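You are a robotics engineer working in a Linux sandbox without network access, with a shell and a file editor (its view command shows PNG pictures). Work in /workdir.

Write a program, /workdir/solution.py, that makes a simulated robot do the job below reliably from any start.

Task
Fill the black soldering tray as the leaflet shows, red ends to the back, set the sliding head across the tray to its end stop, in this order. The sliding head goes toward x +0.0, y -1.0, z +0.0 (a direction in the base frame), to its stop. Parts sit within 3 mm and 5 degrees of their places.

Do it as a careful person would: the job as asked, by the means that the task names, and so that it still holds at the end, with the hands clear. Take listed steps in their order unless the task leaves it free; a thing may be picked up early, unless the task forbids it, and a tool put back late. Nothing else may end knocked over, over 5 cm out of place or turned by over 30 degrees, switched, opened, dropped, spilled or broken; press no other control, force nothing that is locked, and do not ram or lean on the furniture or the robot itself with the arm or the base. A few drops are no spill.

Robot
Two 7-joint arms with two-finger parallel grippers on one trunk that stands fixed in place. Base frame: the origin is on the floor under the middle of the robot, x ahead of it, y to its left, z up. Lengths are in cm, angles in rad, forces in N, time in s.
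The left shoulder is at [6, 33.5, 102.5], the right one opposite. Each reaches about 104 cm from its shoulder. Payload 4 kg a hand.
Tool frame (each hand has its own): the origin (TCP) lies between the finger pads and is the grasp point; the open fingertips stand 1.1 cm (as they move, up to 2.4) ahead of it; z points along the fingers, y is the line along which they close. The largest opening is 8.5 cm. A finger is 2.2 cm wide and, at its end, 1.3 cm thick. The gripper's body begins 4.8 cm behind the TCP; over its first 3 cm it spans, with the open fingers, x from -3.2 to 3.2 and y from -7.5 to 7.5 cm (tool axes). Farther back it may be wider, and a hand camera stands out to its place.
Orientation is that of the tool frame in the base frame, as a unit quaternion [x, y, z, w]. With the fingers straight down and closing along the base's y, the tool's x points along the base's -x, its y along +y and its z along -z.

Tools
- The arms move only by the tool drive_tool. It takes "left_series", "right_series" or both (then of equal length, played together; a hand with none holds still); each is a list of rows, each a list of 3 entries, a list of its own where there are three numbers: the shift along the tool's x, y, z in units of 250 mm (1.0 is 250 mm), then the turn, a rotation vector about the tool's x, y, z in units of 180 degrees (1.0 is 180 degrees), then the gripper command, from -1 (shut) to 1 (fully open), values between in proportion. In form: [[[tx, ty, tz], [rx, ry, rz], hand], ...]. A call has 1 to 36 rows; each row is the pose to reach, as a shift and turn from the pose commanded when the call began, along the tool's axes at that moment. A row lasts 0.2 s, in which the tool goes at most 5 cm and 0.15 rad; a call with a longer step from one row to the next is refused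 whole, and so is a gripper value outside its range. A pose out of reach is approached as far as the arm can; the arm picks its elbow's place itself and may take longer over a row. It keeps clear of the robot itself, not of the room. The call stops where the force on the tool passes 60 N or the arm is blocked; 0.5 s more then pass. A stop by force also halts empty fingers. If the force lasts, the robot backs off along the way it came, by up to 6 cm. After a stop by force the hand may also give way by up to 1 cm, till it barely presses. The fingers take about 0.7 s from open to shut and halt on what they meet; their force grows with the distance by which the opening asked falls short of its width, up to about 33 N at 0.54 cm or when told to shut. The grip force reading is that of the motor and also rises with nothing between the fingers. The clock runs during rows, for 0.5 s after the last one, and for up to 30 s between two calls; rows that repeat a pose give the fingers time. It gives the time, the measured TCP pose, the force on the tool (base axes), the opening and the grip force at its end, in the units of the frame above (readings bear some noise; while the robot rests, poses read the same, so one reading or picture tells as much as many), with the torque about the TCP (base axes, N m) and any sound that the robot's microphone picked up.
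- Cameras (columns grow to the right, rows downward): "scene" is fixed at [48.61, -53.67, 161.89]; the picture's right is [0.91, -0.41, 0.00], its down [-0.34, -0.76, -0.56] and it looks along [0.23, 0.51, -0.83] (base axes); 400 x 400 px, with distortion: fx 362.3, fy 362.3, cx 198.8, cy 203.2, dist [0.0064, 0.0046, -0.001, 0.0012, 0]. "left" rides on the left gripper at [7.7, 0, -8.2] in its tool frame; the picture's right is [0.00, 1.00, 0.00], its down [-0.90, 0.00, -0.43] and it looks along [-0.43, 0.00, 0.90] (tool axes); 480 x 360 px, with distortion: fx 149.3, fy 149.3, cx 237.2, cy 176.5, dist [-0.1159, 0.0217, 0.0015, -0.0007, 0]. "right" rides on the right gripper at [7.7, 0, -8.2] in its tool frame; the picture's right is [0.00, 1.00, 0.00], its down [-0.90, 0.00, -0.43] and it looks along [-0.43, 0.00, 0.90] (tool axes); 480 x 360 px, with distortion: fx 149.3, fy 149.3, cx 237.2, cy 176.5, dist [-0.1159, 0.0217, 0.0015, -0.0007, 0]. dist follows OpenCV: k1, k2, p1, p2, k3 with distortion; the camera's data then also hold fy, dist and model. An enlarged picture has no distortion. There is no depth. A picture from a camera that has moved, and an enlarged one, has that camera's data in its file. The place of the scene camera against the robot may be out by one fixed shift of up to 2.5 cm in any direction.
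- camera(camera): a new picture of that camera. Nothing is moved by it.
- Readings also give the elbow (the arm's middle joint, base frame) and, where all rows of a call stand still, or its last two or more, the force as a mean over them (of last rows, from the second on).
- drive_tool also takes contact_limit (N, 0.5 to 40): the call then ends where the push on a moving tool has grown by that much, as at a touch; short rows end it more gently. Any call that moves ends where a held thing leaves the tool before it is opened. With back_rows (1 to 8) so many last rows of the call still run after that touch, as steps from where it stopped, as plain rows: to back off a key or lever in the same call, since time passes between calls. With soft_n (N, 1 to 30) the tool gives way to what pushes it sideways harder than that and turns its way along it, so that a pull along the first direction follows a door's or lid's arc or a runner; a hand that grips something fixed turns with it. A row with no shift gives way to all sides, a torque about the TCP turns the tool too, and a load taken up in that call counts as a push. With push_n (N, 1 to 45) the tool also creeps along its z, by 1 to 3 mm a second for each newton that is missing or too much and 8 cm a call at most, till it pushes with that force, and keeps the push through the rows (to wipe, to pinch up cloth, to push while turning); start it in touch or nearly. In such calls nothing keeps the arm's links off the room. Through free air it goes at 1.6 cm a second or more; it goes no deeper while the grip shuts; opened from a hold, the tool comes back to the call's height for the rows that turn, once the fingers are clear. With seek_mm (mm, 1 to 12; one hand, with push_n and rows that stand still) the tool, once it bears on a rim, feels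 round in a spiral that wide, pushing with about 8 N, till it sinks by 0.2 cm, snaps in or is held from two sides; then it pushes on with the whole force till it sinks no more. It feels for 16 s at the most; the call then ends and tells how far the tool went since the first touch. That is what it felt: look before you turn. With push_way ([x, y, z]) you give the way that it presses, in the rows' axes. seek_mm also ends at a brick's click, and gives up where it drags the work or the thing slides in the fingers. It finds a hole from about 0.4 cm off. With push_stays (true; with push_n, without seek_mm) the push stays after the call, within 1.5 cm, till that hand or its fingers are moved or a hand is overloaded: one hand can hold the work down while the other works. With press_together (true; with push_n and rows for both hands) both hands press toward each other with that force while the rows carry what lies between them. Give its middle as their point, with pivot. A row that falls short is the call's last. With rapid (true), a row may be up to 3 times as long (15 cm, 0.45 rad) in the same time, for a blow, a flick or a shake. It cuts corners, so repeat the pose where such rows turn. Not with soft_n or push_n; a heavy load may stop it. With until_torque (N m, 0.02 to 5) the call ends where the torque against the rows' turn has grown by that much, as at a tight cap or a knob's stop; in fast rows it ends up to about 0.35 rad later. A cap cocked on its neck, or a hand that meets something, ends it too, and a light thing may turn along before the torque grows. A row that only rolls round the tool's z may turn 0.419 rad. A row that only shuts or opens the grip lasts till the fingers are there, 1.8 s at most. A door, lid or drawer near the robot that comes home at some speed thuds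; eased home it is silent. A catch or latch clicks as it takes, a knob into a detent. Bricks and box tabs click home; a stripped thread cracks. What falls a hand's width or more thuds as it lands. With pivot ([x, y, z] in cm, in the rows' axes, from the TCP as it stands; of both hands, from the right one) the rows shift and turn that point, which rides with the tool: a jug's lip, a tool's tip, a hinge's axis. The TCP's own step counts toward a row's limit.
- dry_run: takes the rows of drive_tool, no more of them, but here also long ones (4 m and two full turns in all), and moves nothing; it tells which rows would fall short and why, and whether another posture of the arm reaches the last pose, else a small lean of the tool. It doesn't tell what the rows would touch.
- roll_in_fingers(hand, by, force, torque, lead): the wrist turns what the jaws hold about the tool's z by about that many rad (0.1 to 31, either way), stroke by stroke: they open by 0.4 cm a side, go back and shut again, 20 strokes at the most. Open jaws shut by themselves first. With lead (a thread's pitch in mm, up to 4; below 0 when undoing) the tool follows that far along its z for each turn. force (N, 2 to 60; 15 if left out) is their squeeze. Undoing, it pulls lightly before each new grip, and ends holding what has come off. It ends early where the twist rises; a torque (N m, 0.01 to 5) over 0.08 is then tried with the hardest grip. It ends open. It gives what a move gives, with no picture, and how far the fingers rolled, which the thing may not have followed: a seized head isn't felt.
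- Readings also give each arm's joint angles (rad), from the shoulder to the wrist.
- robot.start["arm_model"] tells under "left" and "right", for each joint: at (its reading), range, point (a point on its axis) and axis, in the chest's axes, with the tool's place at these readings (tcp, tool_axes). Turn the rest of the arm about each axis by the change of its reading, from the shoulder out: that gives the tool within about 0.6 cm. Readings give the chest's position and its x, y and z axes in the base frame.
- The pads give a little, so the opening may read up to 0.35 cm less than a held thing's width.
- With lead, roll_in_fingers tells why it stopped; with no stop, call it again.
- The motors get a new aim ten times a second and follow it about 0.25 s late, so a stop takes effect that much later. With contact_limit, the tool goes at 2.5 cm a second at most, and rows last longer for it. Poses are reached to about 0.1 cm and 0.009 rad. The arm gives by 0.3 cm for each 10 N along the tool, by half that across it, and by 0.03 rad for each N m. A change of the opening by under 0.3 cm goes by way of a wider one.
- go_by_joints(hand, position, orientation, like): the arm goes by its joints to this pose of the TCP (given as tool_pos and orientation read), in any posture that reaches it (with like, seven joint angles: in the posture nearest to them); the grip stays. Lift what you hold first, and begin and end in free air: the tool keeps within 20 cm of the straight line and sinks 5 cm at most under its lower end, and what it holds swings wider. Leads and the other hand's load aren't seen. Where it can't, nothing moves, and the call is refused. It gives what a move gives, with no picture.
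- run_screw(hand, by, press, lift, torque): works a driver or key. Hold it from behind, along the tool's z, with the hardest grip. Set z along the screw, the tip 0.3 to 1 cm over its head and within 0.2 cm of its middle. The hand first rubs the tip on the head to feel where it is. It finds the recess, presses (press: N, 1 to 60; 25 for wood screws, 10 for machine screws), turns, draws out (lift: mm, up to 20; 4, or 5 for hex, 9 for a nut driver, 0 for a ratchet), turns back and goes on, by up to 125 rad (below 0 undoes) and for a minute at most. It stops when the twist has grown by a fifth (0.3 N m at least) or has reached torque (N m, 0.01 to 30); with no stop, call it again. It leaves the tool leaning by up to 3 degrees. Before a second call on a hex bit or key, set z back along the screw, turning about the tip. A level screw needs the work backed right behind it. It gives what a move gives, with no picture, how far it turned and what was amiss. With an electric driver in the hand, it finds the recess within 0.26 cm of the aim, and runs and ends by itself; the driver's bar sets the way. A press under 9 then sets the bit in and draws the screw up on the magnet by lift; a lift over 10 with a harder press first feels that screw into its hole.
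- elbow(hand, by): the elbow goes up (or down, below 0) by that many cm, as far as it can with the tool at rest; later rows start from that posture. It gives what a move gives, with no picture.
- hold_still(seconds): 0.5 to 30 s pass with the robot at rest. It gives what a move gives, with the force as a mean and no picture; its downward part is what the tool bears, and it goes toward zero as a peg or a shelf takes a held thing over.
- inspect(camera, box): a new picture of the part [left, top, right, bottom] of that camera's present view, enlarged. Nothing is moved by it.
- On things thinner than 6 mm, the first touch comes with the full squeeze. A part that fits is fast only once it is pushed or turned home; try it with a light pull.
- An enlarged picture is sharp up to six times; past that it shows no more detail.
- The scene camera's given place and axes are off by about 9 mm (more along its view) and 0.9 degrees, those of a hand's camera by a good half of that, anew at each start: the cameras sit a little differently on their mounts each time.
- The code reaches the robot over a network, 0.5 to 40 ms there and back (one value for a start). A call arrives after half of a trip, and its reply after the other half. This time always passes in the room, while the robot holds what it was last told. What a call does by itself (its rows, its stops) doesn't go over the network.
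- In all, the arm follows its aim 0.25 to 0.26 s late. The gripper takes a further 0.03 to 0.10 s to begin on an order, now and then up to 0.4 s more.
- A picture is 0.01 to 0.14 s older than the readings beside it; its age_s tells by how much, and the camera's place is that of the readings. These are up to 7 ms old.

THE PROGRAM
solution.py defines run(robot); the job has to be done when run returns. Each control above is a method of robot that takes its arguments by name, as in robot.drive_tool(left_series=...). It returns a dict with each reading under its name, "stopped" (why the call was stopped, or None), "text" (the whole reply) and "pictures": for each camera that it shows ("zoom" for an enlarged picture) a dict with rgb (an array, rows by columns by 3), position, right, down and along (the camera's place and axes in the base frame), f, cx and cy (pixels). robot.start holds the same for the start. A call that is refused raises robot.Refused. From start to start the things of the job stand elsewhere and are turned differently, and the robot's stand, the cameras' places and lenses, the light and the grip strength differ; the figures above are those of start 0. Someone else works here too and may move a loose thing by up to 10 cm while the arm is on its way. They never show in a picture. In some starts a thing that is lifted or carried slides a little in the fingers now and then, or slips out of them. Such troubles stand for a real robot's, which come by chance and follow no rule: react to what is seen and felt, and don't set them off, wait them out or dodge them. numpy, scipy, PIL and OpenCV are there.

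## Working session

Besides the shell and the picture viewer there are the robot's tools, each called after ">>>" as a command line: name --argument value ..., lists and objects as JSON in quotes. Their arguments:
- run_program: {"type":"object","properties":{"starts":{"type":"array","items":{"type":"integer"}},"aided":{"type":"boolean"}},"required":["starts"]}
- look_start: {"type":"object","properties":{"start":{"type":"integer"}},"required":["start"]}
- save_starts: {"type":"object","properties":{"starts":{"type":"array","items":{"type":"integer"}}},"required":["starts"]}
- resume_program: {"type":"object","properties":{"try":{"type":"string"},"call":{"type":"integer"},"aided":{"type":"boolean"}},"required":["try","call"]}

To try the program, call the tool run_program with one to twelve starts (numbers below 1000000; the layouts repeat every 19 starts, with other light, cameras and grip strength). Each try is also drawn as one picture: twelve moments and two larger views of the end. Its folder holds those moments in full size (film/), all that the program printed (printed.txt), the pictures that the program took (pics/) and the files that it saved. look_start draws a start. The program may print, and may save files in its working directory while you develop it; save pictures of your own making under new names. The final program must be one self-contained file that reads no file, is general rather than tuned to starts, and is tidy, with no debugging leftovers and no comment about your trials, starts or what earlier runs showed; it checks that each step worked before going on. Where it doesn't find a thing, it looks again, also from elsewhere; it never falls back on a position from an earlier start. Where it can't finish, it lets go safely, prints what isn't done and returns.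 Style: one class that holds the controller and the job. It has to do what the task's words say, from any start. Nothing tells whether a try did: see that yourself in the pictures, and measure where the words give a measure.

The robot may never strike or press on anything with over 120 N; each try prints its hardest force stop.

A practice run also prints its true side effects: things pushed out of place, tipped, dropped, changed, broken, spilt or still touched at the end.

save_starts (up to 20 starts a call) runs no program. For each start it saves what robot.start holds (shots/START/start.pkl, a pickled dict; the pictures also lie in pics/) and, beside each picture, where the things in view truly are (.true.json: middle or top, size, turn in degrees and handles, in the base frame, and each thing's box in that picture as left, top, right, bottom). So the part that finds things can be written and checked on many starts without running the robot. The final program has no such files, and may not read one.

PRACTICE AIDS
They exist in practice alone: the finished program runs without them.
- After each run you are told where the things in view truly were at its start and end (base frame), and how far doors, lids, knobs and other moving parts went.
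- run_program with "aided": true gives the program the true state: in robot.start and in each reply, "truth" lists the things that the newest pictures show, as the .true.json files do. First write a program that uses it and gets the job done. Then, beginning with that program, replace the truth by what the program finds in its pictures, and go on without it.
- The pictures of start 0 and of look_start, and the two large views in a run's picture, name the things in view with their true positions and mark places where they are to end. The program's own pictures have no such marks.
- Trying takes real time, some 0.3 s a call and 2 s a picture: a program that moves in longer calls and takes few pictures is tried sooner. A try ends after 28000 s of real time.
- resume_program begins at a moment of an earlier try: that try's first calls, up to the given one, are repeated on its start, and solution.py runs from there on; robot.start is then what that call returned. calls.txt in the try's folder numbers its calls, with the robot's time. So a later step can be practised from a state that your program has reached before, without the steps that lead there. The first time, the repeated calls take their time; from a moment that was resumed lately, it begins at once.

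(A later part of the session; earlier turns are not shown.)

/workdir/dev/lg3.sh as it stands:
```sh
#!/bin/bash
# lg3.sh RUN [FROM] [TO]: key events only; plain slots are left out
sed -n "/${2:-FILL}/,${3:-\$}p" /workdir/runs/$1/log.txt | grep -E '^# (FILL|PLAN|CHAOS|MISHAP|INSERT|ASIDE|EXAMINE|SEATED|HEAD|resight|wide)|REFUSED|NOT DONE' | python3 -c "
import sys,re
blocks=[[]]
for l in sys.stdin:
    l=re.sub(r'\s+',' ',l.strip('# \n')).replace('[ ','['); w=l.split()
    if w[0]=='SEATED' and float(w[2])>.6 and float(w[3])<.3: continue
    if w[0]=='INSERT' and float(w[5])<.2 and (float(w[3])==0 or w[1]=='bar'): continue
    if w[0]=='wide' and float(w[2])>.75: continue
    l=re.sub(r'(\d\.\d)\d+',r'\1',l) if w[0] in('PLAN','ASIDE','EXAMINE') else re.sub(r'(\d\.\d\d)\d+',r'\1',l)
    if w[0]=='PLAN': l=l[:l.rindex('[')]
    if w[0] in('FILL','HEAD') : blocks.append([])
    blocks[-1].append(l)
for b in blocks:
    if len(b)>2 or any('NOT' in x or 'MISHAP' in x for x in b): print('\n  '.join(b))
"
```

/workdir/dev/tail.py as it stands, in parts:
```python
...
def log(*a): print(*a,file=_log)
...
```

```bash
cd /workdir; for s in 123 124 125 126 127 128 129 130 131 132; do echo == $s; dev/lg3.sh 052_start$s | cut -c1-150; done
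```

```text
== 123
FILL 10 link call 207 t 451.9
  PLAN left link [66.0 34.7 74.6] cost 4.1 room 0.9 att [4. -30. 8.] 0.8 2.0 
  resight 0.77 [-0.01 -0.16 0.07 -0.00 -0.00 -0.00]
FILL 11 link call 222 t 503.5
  PLAN left link [84.6 29.4 74.7] cost 9.1 room 0.9 att [-27. -13. -65.] 1.4 2.7 
  ASIDE [80.3 32.0 74.6] tilt 0.0 att [-26. -15. -60.]
  PLAN left link [80.5 31.9 74.6] cost 5.9 room 0.9 att [11. -28. 21.] 0.8 2.3 
FILL 13 bar call 271 t 639.3
  PLAN right bar [74.9 -38.2 74.5] cost 3.5 room 0.9 att [4. -9. 23.] 1.3 2.6 
  SEATED bar 0.90 0.47 [0.16 0.02 0.09 -0.08 0.01 -0.00]
== 124
FILL 10 link call 206 t 440.1
  PLAN left link [77.9 32.9 74.6] cost 4.4 room 0.9 att [13. -21. 31.] 0.8 2.0 
  wide hold 0.64 [0.11 0.00 -0.02 0. -0.21 -0.00]
FILL 11 link call 221 t 498.0
  PLAN left link [86.4 28.9 74.6] cost 8.9 room 0.9 att [-4. -27. 15.] 0.8 2.0 
  MISHAP a link is not where it was
  PLAN left link [87.7 20.9 74.7] cost 33.7 room -0.2 att [-13. -23. -30.] None 8.5 
  MISHAP a link could not be gripped
  PLAN left link [87.7 20.9 74.6] cost 34.3 room -0.0 att [-26. -17. -4.] 0.8 2.6 
  MISHAP a link could not be gripped
  PLAN left link [87.6 20.4 74.6 ] cost 34.6 room -0.2 att [-12. -21. -30.] None 8.5 
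  MISHAP a link could not be gripped
  PLAN left link [87.7 20.5 74.6] cost 36.6 room -0.1 att [-13. -23. -30.] None 8.5 
  MISHAP a link could not be gripped
  PLAN left link [87.7 20.5 74.6 ] cost 39.6 room -0.0 att [-29. -18. -11.] 0.8 2.6 
  INSERT link wobble 0.0 left 1.80
  wide hold 0.71 [-0.07 -0.01 0.16 0.00 0.02 0. ]
  INSERT link wobble 0.1 left 0.05
FILL 12 bar call 289 t 777.1
  PLAN right bar [73.8 -29.1 74.4] cost 4.0 room 0.9 att [2. -15. 8.] 1.3 2.6 
  SEATED bar 0.92 0.37 [-0.08 0.04 0.10 0.00 -0.01 0.00]
FILL 13 bar call 304 t 818.6
  PLAN right bar [74.9 -37.0 74.5] cost 3.6 room 0.9 att [2. -10. 9.] 1.3 2.6 
  SEATED bar 0.93 0.36 [-0.21 -0.05 0.10 -0.00 -0.01 0.00]
== 125
FILL 10 link call 208 t 454.9
  PLAN left link [77.3 31.7 74.6] cost 4.0 room 0.9 att [7. -29. 13.] 0.8 2.0 
  resight 0.75 [-0.17 -0.12 0.03 0.00 -0.00 0.00]
FILL 11 link call 226 t 517.3
  PLAN left link [93.9 24.5 74.7] cost 7.7 room 0.9 att [-6. -29. -12.] 0.8 2.6 
  MISHAP a link could not be gripped
  PLAN left link [93.7 24.6 74.6] cost 9.5 room 0.9 att [-10. -30. 1.] 0.8 2.2 
== 126
FILL 11 link call 221 t 478.0
  PLAN left link [89.0 24.5 74.7] cost 11.6 room 0.9 att [-4. -22. -10.] None 8.5 
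  PLAN left link [89.6 26.9 74.6] cost 8.5 room 0.9 att [-33. -23. -55.] 1.4 2.6 
  PLAN left link [90.0 27.3 74.7] cost 7.7 room 0.9 att [-2. -30. -4.] 0.8 2.6 
FILL 12 bar call 257 t 576.2
  PLAN right bar [65.2 -28.0 74.5] cost 4.1 room 0.9 att [0. -15. 2.] 1.3 2.6 
  SEATED bar 0.92 0.38 [-0.15 0.07 0.10 0. -0.01 -0.00]
FILL 13 bar call 272 t 614.3
  PLAN right bar [72.8 -38.8 74.5] cost 3.5 room 0.9 att [3. -10. 18.] 1.3 2.6 
  SEATED bar 0.95 0.39 [-0.24 -0.05 0.11 0.00 -0.01 0. ]
== 127
FILL 11 link call 225 t 507.5
  PLAN left link [64.6 35.7 74.5] cost 5.0 room 0.9 att [6. -29. 11.] 0.8 2.0 
  MISHAP a link could not be gripped
  PLAN left link [56.7 31.4 74.6] cost 4.7 room 0.9 att [-6. 29. -168.] 0.8 2.0 
  MISHAP a link could not be gripped
  PLAN left link [56.4 31.6 74.6] cost 4.9 room 0.9 att [6. -29. 12.] 0.8 2.0 
FILL 13 bar call 282 t 638.9
  PLAN right bar [79.2 -39.0 74.6] cost 3.6 room 0.9 att [-4. -9. -21.] 1.3 2.6 
  SEATED bar 0.88 0.41 [0.15 -0.02 0.06 0.1 0.01 0.00]
== 128
FILL 8 link call 180 t 374.1
  PLAN left link [65.2 35.5 74.6] cost 3.8 room 0.9 att [-5. -14. -19.] 0.8 2.0 
  SEATED link 0.57 0.11 [-0.01 -0.07 0.01 -0.01 -0.00 -0.02]
FILL 13 bar call 263 t 632.1
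  PLAN right bar [76.7 -38.8 74.5] cost 3.6 room 0.9 att [4. -9. 21.] 1.3 2.6 
  SEATED bar 0.89 0.34 [0.09 -0.07 0.08 -0.11 0.01 -0.00]
  SEATED bar 0.99 0.36 [0.15 -0.01 0.05 0.06 0.01 0.00]
== 129
FILL 2 panel call 84 t 161.0
  PLAN right panel [53.9 -11.9 75.4] cost 2.4 room 0.9 att [-0. -10. -1.] 3.6 4.8 
  ASIDE [53.9 -5.3 75.6] tilt 0.1 att [-1. -1. 1.]
  MISHAP a part slipped out of the fingers
  PLAN left panel [72.1 -2.7 76.5] cost 20.0 room -0.1 att [-23. -4. 11.] 3.6 4.8 
  MISHAP a panel could not be gripped
  PLAN left panel [72.0 -2.8 76.6] cost 17.5 room 0.1 att [-45. 7. -79.] 5.8 7.0 
  MISHAP a panel could not be gripped
  PLAN left panel [71.8 -3.0 76.1] cost 26.1 room -0.1 att [-36. 8. -87.] 5.8 7.0 
  MISHAP a panel could not be gripped
  PLAN left panel [72.0 -2.9 76.2] cost 24.6 room -0.0 att [-37. 8. 93.] 5.8 7.0 
  MISHAP a panel could not be gripped
  PLAN right panel [71.9 -2.6 76.0] cost 15.7 room 0.5 att [5. 0. -90.] 5.8 7.0 
  MISHAP a panel is not where it was
  PLAN left panel [72.1 -2.5 76.2] cost 15.1 room 0.4 att [-26. 0. 90.] 5.8 7.0 
  ASIDE [53.9 -5.3 75.8] tilt 0.1 att [20. 0. 91.]
  PLAN right panel [53.7 -5.2 75.5] cost 2.4 room 0.9 att [-0. -10. 1.] 3.6 4.8 
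  ASIDE [53.9 -5.3 75.6] tilt 0.1 att [0. -2. 1.]
  PLAN right panel [53.9 -5.5 75.5] cost 2.8 room 0.9 att [0. -15. 1.] 3.6 4.8 
FILL 8 link call 317 t 704.3
  PLAN left link [65.4 29.4 74.6 ] cost 3.5 room 0.9 att [-6. 14. -157.] 0.8 2.0 
  INSERT link wobble 0.0 left 0.21
FILL 9 link call 332 t 748.9
  PLAN left link [60.7 32.1 74.6] cost 3.3 room 0.9 att [-10. 28. -160.] 0.8 2.0 
  MISHAP a part slipped out of the fingers
  EXAMINE 0.8 3 [57.8 12.4 74.9] tilt 99.4
  PLAN left link [76.9 36.4 74.7] cost 3.6 room 0.9 att [6. -29. 11.] 0.8 2.0 
  MISHAP a link is not where it was
  PLAN left link [68.2 34.9 74.6] cost 3.6 room 0.9 att [8. -29. 16.] 0.8 2.0 
FILL 10 link call 368 t 870.0
  PLAN left link [92.8 22.8 74.7] cost 4.8 room 0.9 att [-18. -30. -32.] 0.8 2.3 
  MISHAP a link could not be gripped
  PLAN left link [92.9 22.6 74.6] cost 7.3 room 0.8 att [-21. -30. -18.] 0.8 1.8 
FILL 11 link call 389 t 932.7
  PLAN left link [57.8 12.4 74.9] cost 15.9 room 0.9 att [-16. 8. 96.] 0.8 2.8 
  MISHAP a link could not be gripped
  EXAMINE 0.7 3 [70.6 7.3 77.0] tilt 2.4
  EXAMINE 0.8 3 [57.7 12.3 74.8] tilt 99.1
  PLAN left link [57.7 12.3 74.8] cost 17.4 room 0.9 att [-13. 12. 81.] 0.8 3.0 
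  MISHAP a link could not be gripped
  EXAMINE 0.6 3 [70.5 7.3 77.1] tilt 3.3
  EXAMINE 0.6 3 [70.4 1.2 76.6] tilt 102.8
  EXAMINE 0.9 3 [57.7 12.3 74.9] tilt 102.9
  PLAN left link [57.7 12.3 74.9] cost 18.1 room 0.9 att [0. 0. -180.] 1.6 2.9 
  ASIDE [57.5 35.9 75.4] tilt 40.0 att [49. 8. -171.]
  EXAMINE 0.9 3 [57.2 36.5 74.6] tilt 91.5
  PLAN left link [57.2 36.5 74.6] cost 15.0 room 0.9 att [-15. -0. 91.] 0.8 3.2 
  ASIDE [57.5 38.9 74.9 ] tilt 26.5 att [50. -0. 90.]
  PLAN left link [57.4 38.4 74.5] cost 4.5 room 0.9 att [-30. -0. -89.] 0.8 2.0 
FILL 13 bar call 519 t 1459.2
  PLAN right bar [77.1 -39.9 74.6] cost 3.7 room 0.9 att [2. -10. 11.] 1.3 2.6 
  SEATED bar 0.99 0.31 [0.10 0.09 0.07 0.04 0.01 -0. ]
== 130
FILL 9 link call 191 t 403.4
  PLAN left link [69.4 35.6 74.7] cost 3.6 room 0.9 att [10. -28. 19.] 0.8 2.0 
  SEATED link 0.47 0.21 [0.03 0.04 0.08 0.08 0. 0.04]
FILL 11 link call 221 t 500.3
  PLAN left link [86.5 25.0 74.7] cost 19.7 room 0.3 att [-16. -16. 4.] 0.8 1.9 
  ASIDE [80.4 32.0 74.7] tilt 0.0 att [0. -15. 0.]
  PLAN left link [80.5 32.2 74.6] cost 4.8 room 0.9 att [0. -30. 1.] 0.8 2.0 
  resight 0.79 [0.08 0.13 0.02 -0.00 -0.01 -0.00]
  SEATED link 0.59 0.12 [-0.04 0.02 0.02 -0.00 0.01 0.05]
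FILL 13 bar call 269 t 654.6
  PLAN right bar [69.3 -39.9 74.6] cost 3.6 room 0.9 att [-2. -10. -9.] 1.3 2.6 
  SEATED bar 0.79 0.33 [0.07 -0.01 0.13 0.08 0.00 -0.00]
== 131
FILL 7 panel call 153 t 321.3
  PLAN left panel [56.7 11.9 75.5] cost 2.7 room 0.9 att [-1. 10. -180.] 3.6 4.8 
  INSERT panel wobble 0.0 left 0.39
  INSERT panel wobble 0.1 left 0.06
FILL 9 link call 196 t 418.4
  PLAN left link [70.6 32.8 74.7] cost 3.5 room 0.9 att [10. -28. 19.] 0.8 2.0 
  ASIDE [69.5 32.0 74.7] tilt 0.0 att [-41. 0. -90.]
  PLAN left link [69.6 31.8 74.7 ] cost 3.0 room 0.9 att [-25. 0. -90.] 0.8 2.0 
FILL 11 link call 250 t 558.1
  PLAN left link [88.1 25.0 74.7] cost 12.1 room 0.8 att [-0. -20. -0.] None 8.5 
  PLAN left link [88.0 27.7 74.6] cost 7.8 room 0.9 att [-9. -25. 4.] 0.8 1.8 
== 132
FILL 5 panel call 125 t 269.7
  PLAN left panel [55.0 25.2 76.5] cost 7.1 room 0.5 att [-2. -4. 4.] 3.6 4.8 
  PLAN left panel [54.7 19.3 75.4] cost 3.7 room 0.9 att [-0. 10. -178.] 3.6 4.8 
FILL 7 panel call 157 t 363.8
  PLAN left panel [54.6 26.0 75.4] cost 2.0 room 0.9 att [1. -10. 3.] 3.6 4.8 
  MISHAP a panel is not where it was
  PLAN left panel [54.6 32.6 75.5] cost 2.2 room 0.9 att [-0. 10. -179.] 3.6 4.8 
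```

```bash
cd /workdir; cat > dev/lg5.sh <<'E'
#!/bin/bash
# lg5.sh RUN FROM N: compact log from a pattern
awk "/$2/{f=1} f" /workdir/runs/$1/log.txt | head -$3 | sed -E "s/ q=\[[^]]*\]//; s/([0-9]\.[0-9][0-9])[0-9]+/\1/g; s/  */ /g; s/\[ /[/g; s/'contact_limit': /c/; s/, 'soft_n': / s/; s/stopped in row ([0-9]+).*/STOP \1/; s/ t=[0-9.]+ drive//" | cut -c1-${4:-150}
E
chmod +x dev/lg5.sh; dev/lg5.sh 052_start129 'FILL 2 ' 24; echo; dev/lg5.sh 052_start129 'PLAN right panel \[53.7' 22; echo; dev/lg5.sh 052_start131 'FILL 9 ' 22
```

```text
# FILL 2 panel call 84 t 161.0
# PLAN right panel [53.96 -11.95 75.40] cost 2.45 room 0.9 att [-0. -10. -1.] 3.6 4.8 [-0.00 -0.00 4.2 ]
 [85] l n=18 p=[45.97, 35.11, 104.94] F=[-1.4, 1.0, 0.0] w=4.1 g=0.2 
 [86] r n=1 p=[46.01, -34.98, 104.98] F=[-0.1, 0.4, 0.4] w=4.82 g=0.1 
 [87] r n=13 p=[53.64, -11.73, 81.23] F=[-0.4, 0.1, -0.6] w=4.82 g=0.0 
 [88] look 40 sight right [54. -12. 75.4] r=5.8
# sight 0.97 [0.06 -0.17 0.14 -0.00 -0.00 0.00]
# room now 1.26 stretch 47.69
 [89] r n=18 p=[53.68, -12.17, 77.21] F=[-1.4, -0.1, -0.3] w=4.82 g=0.2 {c4 s30} 
# approach left -0.00
 [90] r n=1 p=[53.67, -12.18, 77.22] F=[0.0, -0.6, 0.4] w=3.6 g=21.9 
 [91] r n=9 p=[53.65, -12.01, 81.41] F=[1.2, -1.2, 0.1] w=3.6 g=21.8 {c12 s30} 
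 [92] r n=8 p=[73.27, -4.8, 81.9] F=[1.0, -0.2, 0.1] w=3.6 g=22.0 
 [93] r n=2 p=[73.37, -4.83, 80.86] F=[0.2, 0.0, 0.9] w=3.6 g=21.4 {c4 s30} 
 [94] look 41 look_at_slot right [73.7 -5.1 78.4] r=5.6
# local tray 0.85 [0.06 -0.20 0.23 -0. 0. 0.00]
# hold 0.69 [-0.09 -0.01 -0.18 0.00 0.00 0.00] [-0.11 0.01 1.86]
# wide hold 1.0 [-0.02 -0.00 -0.48 0.01 -0.15 0.00]
# ASIDE [53.93 -5.38 75.60] tilt 0.17 att [-1. -1. 1.]
 [95] r n=8 p=[68.36, -4.75, 81.28] F=[-0.1, 1.2, -0.4] w=0.0 g=17.3 STOP 4
 TEXT STOP 4
# MISHAP a part slipped out of the fingers
 [96] r n=8 p=[68.47, -4.84, 85.1] F=[0.0, 0.4, -0.7] w=0.0 g=18.1 {c12 s30} 
 [97] r n=5 p=[65.35, -10.08, 92.9] F=[0.0, -0.1, -0.8] w=8.51 g=0.2 

# PLAN right panel [53.78 -5.22 75.57] cost 2.41 room 0.9 att [-0. -10. 1.] 3.6 4.8 [-0.00 0.03 4.2 ]
 [182] l n=7 p=[45.82, 34.86, 105.16] F=[0.0, 0.5, -0.8] w=8.51 g=0.0 
 [183] r n=1 p=[45.98, -34.92, 104.9] F=[0.4, -0.8, 0.2] w=4.85 g=0.0 
 [184] r n=14 p=[53.41, -5.31, 81.44] F=[0.6, 0.8, 0.1] w=4.85 g=0.0 
 [185] look 72 sight right [53.8 -5.2 75.6] r=5.8
# sight 0.97 [0.18 0.00 -0.03 -0. -0.00 0.00]
# room now 1.06 stretch 51.10
 [186] r n=18 p=[53.7, -5.27, 77.18] F=[0.5, -0.4, 0.8] w=4.85 g=0.0 {c4 s30} 
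# approach left -0.00
 [187] r n=1 p=[53.71, -5.26, 77.2] F=[-0.4, -0.6, -0.6] w=3.58 g=21.8 
 [188] r n=9 p=[53.66, -5.24, 81.46] F=[-0.2, 0.6, 0.3] w=3.58 g=21.7 {c12 s30} 
 [189] r n=8 p=[73.6, -5.09, 81.88] F=[0.0, -0.1, 0.7] w=3.58 g=22.1 
 [190] r n=2 p=[73.59, -5.12, 80.96] F=[-0.3, 0.8, -0.7] w=3.58 g=21.7 {c4 s30} 
 [191] look 73 look_at_slot right [73.7 -5.1 78.5] r=5.6
# local tray 0.90 [-0.21 0.02 0.18 -0. -0. 0.00]
# hold 0.65 [-0.13 0. -0.20 -0.00 -0.01 -0.00] [-0.16 -0. 1.87]
# wide hold 0.99 [-0.07 -0.00 -0.45 -0.00 -0.13 -0.00]
# ASIDE [53.93 -5.38 75.63] tilt 0.17 att [0. -2. 1.]
 [192] r n=8 p=[54.25, -5.66, 81.66] F=[0.4, 1.2, -0.5] w=3.58 g=21.2 
 [193] r n=27 p=[54.05, -5.51, 77.66] F=[0.1, -0.1, 0.8] w=3.58 g=22.2 {c3 s30} STOP 23
 [194] r n=6 p=[53.99, -5.45, 77.78] F=[0.5, 0.6, 0.3] w=3.58 g=21.4 {c3 s30} STOP 3
 [195] r n=1 p=[53.99, -5.46, 77.78] F=[-0.7, -0.4, -0.1] w=4.14 g=0.1 

# FILL 9 link call 196 t 418.4
# PLAN left link [70.65 32.81 74.74] cost 3.53 room 0.9 att [10. -28. 19.] 0.84 2.0 [0. 0. 4.2]
 [197] l n=1 p=[70.5, 7.76, 82.71] F=[0.1, 0.5, 0.5] w=2.01 g=0.0 
 [198] l n=36 p=[64.83, 31.79, 82.86] F=[-0.1, -0.2, -0.5] w=2.01 g=0.0 
 [199] l n=4 p=[70.12, 32.64, 81.12] F=[0.3, -0.5, 0.1] w=2.01 g=0.1 
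 [200] look 69 sight left [70.7 32.8 74.7] r=4.1
# sight 0.90 [0.15 -0.08 0.01 0.00 -0.00 0.00]
# room now 2.55 stretch 49.64
 [201] l n=18 p=[70.03, 32.71, 76.88] F=[0.3, 0.5, -1.5] w=2.01 g=0.0 {c4 s30} 
# approach left -0.00
 [202] l n=1 p=[70.03, 32.71, 76.89] F=[-0.1, 0.2, -0.3] w=0.85 g=23.8 
 [203] l n=9 p=[70.01, 32.67, 81.13] F=[-0.7, 0.2, -1.1] w=0.85 g=23.6 {c12 s30} 
 [204] l n=36 p=[60.9, 9.24, 83.26] F=[0.1, -0.6, -1.1] w=0.85 g=23.7 
 [205] l n=5 p=[70.64, 1.83, 83.25] F=[-0.5, 0.2, -0.1] w=0.85 g=24.4 
 [206] l n=2 p=[70.69, 1.76, 82.45] F=[0.1, 0.1, -0.9] w=0.85 g=23.6 {c4 s30} 
 [207] look 70 look_at_slot left [70.5 1.1 79.3] r=4.4
# local tray 0.93 [-0.15 -0.05 0.05 -0. 0. 0.00]
# hold 0.75 [-0.02 -0.00 -0.00 0. -0.02 0.00] [-0.49 -0.00 2.27]
# wide hold 0.91 [0.08 -0.01 -0.17 -0. -0.19 0.00]
# ASIDE [69.51 32.02 74.70] tilt 0.0 att [-41. 0. -90.]
 [208] l n=17 p=[69.6, 33.17, 81.05] F=[-0.2, -0.7, 0.5] w=0.85 g=23.9 
 [209] l n=27 p=[69.64, 33.17, 76.74] F=[-0.3, -0.5, 1.1] w=0.85 g=24.1 {c3 s30} STOP 22
```

```bash
cd /workdir; dev/lg5.sh 052_start125 'FILL 11 ' 40 | grep -A14 'look .* sight' | head -30; echo; dev/lg5.sh 052_start127 'FILL 11 ' 70 | grep -vE 'notice|survey|identify' | head -46; echo; dev/lg5.sh 052_start129 'FILL 10 ' 18
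```

```text
 [229] look 79 sight left [94. 24.6 74.7] r=4.1
# sight 0.92 [0.16 -0.14 -0.07 -0.00 0.00 -0.00]
# room now 0.87 stretch 72.14
 [230] l n=18 p=[92.96, 24.82, 79.39] F=[1.5, 1.2, -0.7] w=2.6 g=0.0 {c4 s30} STOP 8
 [231] l n=13 p=[93.22, 24.87, 79.35] F=[0.4, -0.4, -0.1] w=2.6 g=0.0 {c4 s30} STOP 3
# approach left 2.46
 [232] l n=4 p=[93.27, 24.95, 81.05] F=[0.4, 0.9, -0.4] w=2.6 g=0.1 {c12 s30} 
# MISHAP a link could not be gripped
# PLAN left link [93.77 24.64 74.66] cost 9.53 room 0.9 att [-10. -30. 1.] 0.84 2.2 [0. 0. 4.2]
 [233] l n=1 p=[93.34, 24.97, 81.07] F=[-0.4, -0.2, -0.1] w=2.2 g=0.1 
 [234] l n=5 p=[93.19, 24.98, 81.11] F=[0.9, -0.9, -0.2] w=2.2 g=0.0 
 [235] look 80 sight left [93.8 24.6 74.7] r=4.1
# sight 0.96 [0.07 0.04 -0.09 0.00 -0.00 -0.00]
# room now 1.07 stretch 71.85
 [236] l n=18 p=[93.17, 24.99, 77.04] F=[0.8, 0.1, 0.9] w=2.2 g=0.0 {c4 s30} 
# approach left 0.01
 [237] l n=1 p=[93.18, 25.01, 77.09] F=[0.4, 0.2, 2.4] w=0.9 g=22.8 
 [238] l n=9 p=[93.0, 24.91, 81.2] F=[-0.3, -0.5, -0.1] w=0.9 g=23.0 {c12 s30} 
 [239] l n=36 p=[62.3, 9.27, 83.37] F=[-0.1, 0.8, -0.3] w=0.9 g=23.2 
 [240] l n=8 p=[70.43, -10.7, 83.39] F=[0.8, 0.2, 0.7] w=0.9 g=22.9 
 [241] l n=2 p=[70.42, -10.77, 82.71] F=[0.2, 0.2, 0.1] w=0.9 g=22.8 {c4 s30} 
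 [242] look 81 look_at_slot left [70.5 -11.3 79.3] r=4.4
# local tray 0.89 [-0.00 0.04 -0.02 0. 0. 0.00]
# hold 0.85 [-0.00 -0.02 0.00 -0. -0.00 0.00] [-0.62 -0.02 2.37]
 [243] l n=26 p=[70.49, -10.64, 79.21] F=[1.1, -0.1, 2.6] w=0.9 g=22.9 {c5 s30} 
# INSERT link wobble 0.0 left 0.00

# FILL 11 link call 225 t 507.5
# PLAN left link [64.68 35.73 74.55] cost 5.04 room 0.9 att [6. -29. 11.] 0.84 2.0 [0. 0. 4.2]
 [226] l n=1 p=[70.51, -4.33, 82.84] F=[-0.6, 0.0, -0.7] w=2.0 g=0.1 
 [227] l n=36 p=[63.26, 32.61, 80.68] F=[0.8, 0.4, 0.3] w=2.0 g=0.1 
 [228] l n=3 p=[63.99, 35.52, 80.74] F=[0.3, 0.1, 1.0] w=2.0 g=0.0 
 [229] look 76 sight left [64.7 35.7 74.6] r=4.1
# sight 0.85 [-0.11 -0.16 0.24 0.00 -0.01 0.00]
# room now 3.0 stretch 42.89
 [230] l n=18 p=[64.22, 35.71, 76.6] F=[-0.2, 0.1, 0.3] w=2.0 g=0.0 {c4 s30} 
# approach left -0.01
 [231] l n=1 p=[64.22, 35.71, 76.59] F=[0.1, -0.1, -0.2] w=0.01 g=20.0 
 [232] l n=1 p=[64.22, 35.71, 76.59] F=[0.3, -0.1, 0.7] w=1.99 g=0.1 
 [233] l n=9 p=[63.9, 35.75, 81.1] F=[-0.7, 0.2, 0.0] w=1.99 g=0.0 {c12 s30} 
# MISHAP a link could not be gripped
 [234] l n=6 p=[65.31, 33.07, 92.04] F=[0.5, 0.9, -0.3] w=8.53 g=0.1 
# PLAN left link [56.72 31.49 74.62] cost 4.78 room 0.9 att [-6. 29. -168.] 0.84 2.0 [0. 0. 4.2]
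 [237] l n=1 p=[65.3, 33.08, 92.01] F=[0.6, -0.6, -0.3] w=1.95 g=0.0 
 [238] l n=36 p=[58.03, 31.75, 81.74] F=[-0.1, 0.1, 0.2] w=1.95 g=0.1 
 [239] l n=8 p=[57.48, 31.51, 80.96] F=[-0.2, 0.1, -0.4] w=1.95 g=0.0 
 [240] look 79 sight left [56.7 31.5 74.6] r=4.1
# sight 0.82 [-0.01 0.26 0.09 0.00 -0.00 0.00]
# room now 3.0 stretch 66.50
 [241] l n=18 p=[57.33, 31.82, 76.76] F=[-0.3, 0.0, 0.0] w=1.95 g=0.0 {c4 s30} 
# approach left -0.00
 [242] l n=1 p=[57.32, 31.82, 76.76] F=[0.3, -0.6, -0.2] w=1.85 g=24.9 
 [243] l n=1 p=[57.31, 31.82, 76.78] F=[-0.5, 0.8, -0.3] w=2.01 g=0.0 
 [244] l n=9 p=[57.35, 31.74, 81.0] F=[-0.1, 0.1, 0.8] w=2.01 g=0.1 {c12 s30} 
# MISHAP a link could not be gripped
 [245] l n=36 p=[51.87, 26.42, 90.99] F=[0.0, 0.0, -0.6] w=8.53 g=0.0 
 [246] l n=8 p=[51.56, 25.88, 91.73] F=[1.4, 0.3, 0.0] w=8.53 g=0.0 
# PLAN left link [56.46 31.62 74.67] cost 4.96 room 0.9 att [6. -29. 12.] 0.84 2.0 [0. 0. 4.2]
 [249] l n=1 p=[51.56, 25.89, 91.73] F=[0.0, 0.0, 0.2] w=2.05 g=0.0 
 [250] l n=6 p=[55.67, 31.54, 80.88] F=[-0.4, 0.3, 0.5] w=2.05 g=0.0 
 [251] look 82 sight left [56.5 31.6 74.7] r=4.1
# sight 0.84 [-0.15 0.18 0.18 -0.00 -0.00 -0.01 ]
# room now 3.0 stretch 35.21
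 [252] l n=18 p=[55.89, 31.62, 76.79] F=[-0.2, 0.1, -0.2] w=2.05 g=0.1 {c4 s30} 
# approach left -0.00
 [253] l n=1 p=[55.89, 31.63, 76.82] F=[-0.3, 0.6, 0.5] w=0.81 g=25.1 
 [254] l n=9 p=[55.77, 31.48, 80.95] F=[-0.6, 0.0, 0.6] w=0.81 g=24.6 {c12 s30} 
 [255] l n=36 p=[69.49, -7.74, 83.0] F=[0.3, 0.5, -0.6] w=0.81 g=24.3 
 [256] l n=3 p=[70.59, -10.45, 83.14] F=[0.9, -1.0, -0.6] w=0.81 g=25.3 
 [257] l n=2 p=[70.5, -10.56, 82.38] F=[0.4, -0.4, -0.3] w=0.81 g=24.9 {c4 s30} 
 [258] look 83 look_at_slot left [70.5 -11.3 79.2] r=4.4
# local tray 0.94 [-0.00 0.02 0.09 0. 0. 0. ]
# hold 0.79 [0.00 -0.00 -0. 0. 0.00 -0. ] [-0.48 -0.00 2.26]

# FILL 10 link call 368 t 870.0
# PLAN left link [92.88 22.89 74.77] cost 4.84 room 0.9 att [-18. -30. -32.] 0.84 2.3 [0. 0. 4.2]
 [369] l n=1 p=[70.51, 1.69, 82.92] F=[-0.2, 0.5, 0.1] w=2.34 g=0.1 
 [370] l n=27 p=[92.1, 23.33, 81.18] F=[0.4, -0.5, -0.7] w=2.34 g=0.0 
 [371] look 129 sight left [92.9 22.9 74.8] r=4.1
# sight 0.89 [-0.15 0.21 -0.09 -0.00 -0.00 0.01]
# room now 1.11 stretch 71.07
 [372] l n=18 p=[92.23, 23.35, 80.41] F=[1.1, -0.8, 0.0] w=2.34 g=0.1 {c4 s30} STOP 5
 [373] l n=16 p=[92.3, 23.21, 80.3] F=[1.7, 1.8, 0.1] w=2.34 g=0.0 {c4 s30} STOP 3
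# approach left 3.41
 [374] l n=2 p=[92.38, 23.16, 81.22] F=[0.4, 0.1, 0.5] w=2.34 g=0.0 {c12 s30} 
# MISHAP a link could not be gripped
 [375] l n=8 p=[92.38, 23.16, 85.08] F=[0.4, 0.6, -0.1] w=2.34 g=0.0 {c12 s30} 
# PLAN left link [92.95 22.63 74.69] cost 7.31 room 0.81 att [-21. -30. -18.] 0.84 1.8 [-2.03 1.42 3.38]
 [376] l n=1 p=[92.39, 23.17, 85.06] F=[0.4, -0.1, 0.2] w=1.83 g=0.1 
 [377] l n=7 p=[90.27, 24.75, 80.45] F=[0.5, -0.5, 1.1] w=1.83 g=0.1 
 [378] look 130 sight left [93. 22.6 74.7] r=4.1
# sight 0.95 [0.13 -0.01 -0.06 0.00 -0.00 -0.00]
```

```bash
cd /workdir; ls; ls dev dev/src; cat dev/build.sh; wc -l dev/src/*
```

```text
__pycache__
dev
pics
runs
shots
solution.py
start0
dev:
base.py
build.sh
core.py
edge.py
final_candidate_043.py
fing.py
fit_tray.py
he.py
lg.sh
lg2.sh
lg3.sh
lg4.sh
lg5.sh
lib.py
mont.py
mounts1.pkl
src
src_042_backup
src_045_backup
src_047_backup
src_052_backup
t_bars.py
t_chaos.py
t_drop.py
t_flip.py
t_full.py
t_head.py
t_ins.py
t_prec.py
t_probe.py
t_scale.py
t_survey.py
t_x.py
tail.py
tally.py
util.py

dev/src:
a_geometry.py
b_models.py
c_vision.py
d_robot.py
e_job.py
z_run.py
#!/bin/bash
# build.sh [test file]: with a test file, appends the logging tail; without, strips the notes
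cd /workdir
if [ -n "$1" ]; then cat dev/src/[a-y]_*.py dev/tail.py dev/$1 > solution.py; else cat dev/src/*.py | grep -vE '^\s*self\.note\(' > solution.py; fi
python3 -m py_compile solution.py && wc -l solution.py
   99 dev/src/a_geometry.py
  371 dev/src/b_models.py
  241 dev/src/c_vision.py
  291 dev/src/d_robot.py
  568 dev/src/e_job.py
    4 dev/src/z_run.py
 1574 total
```

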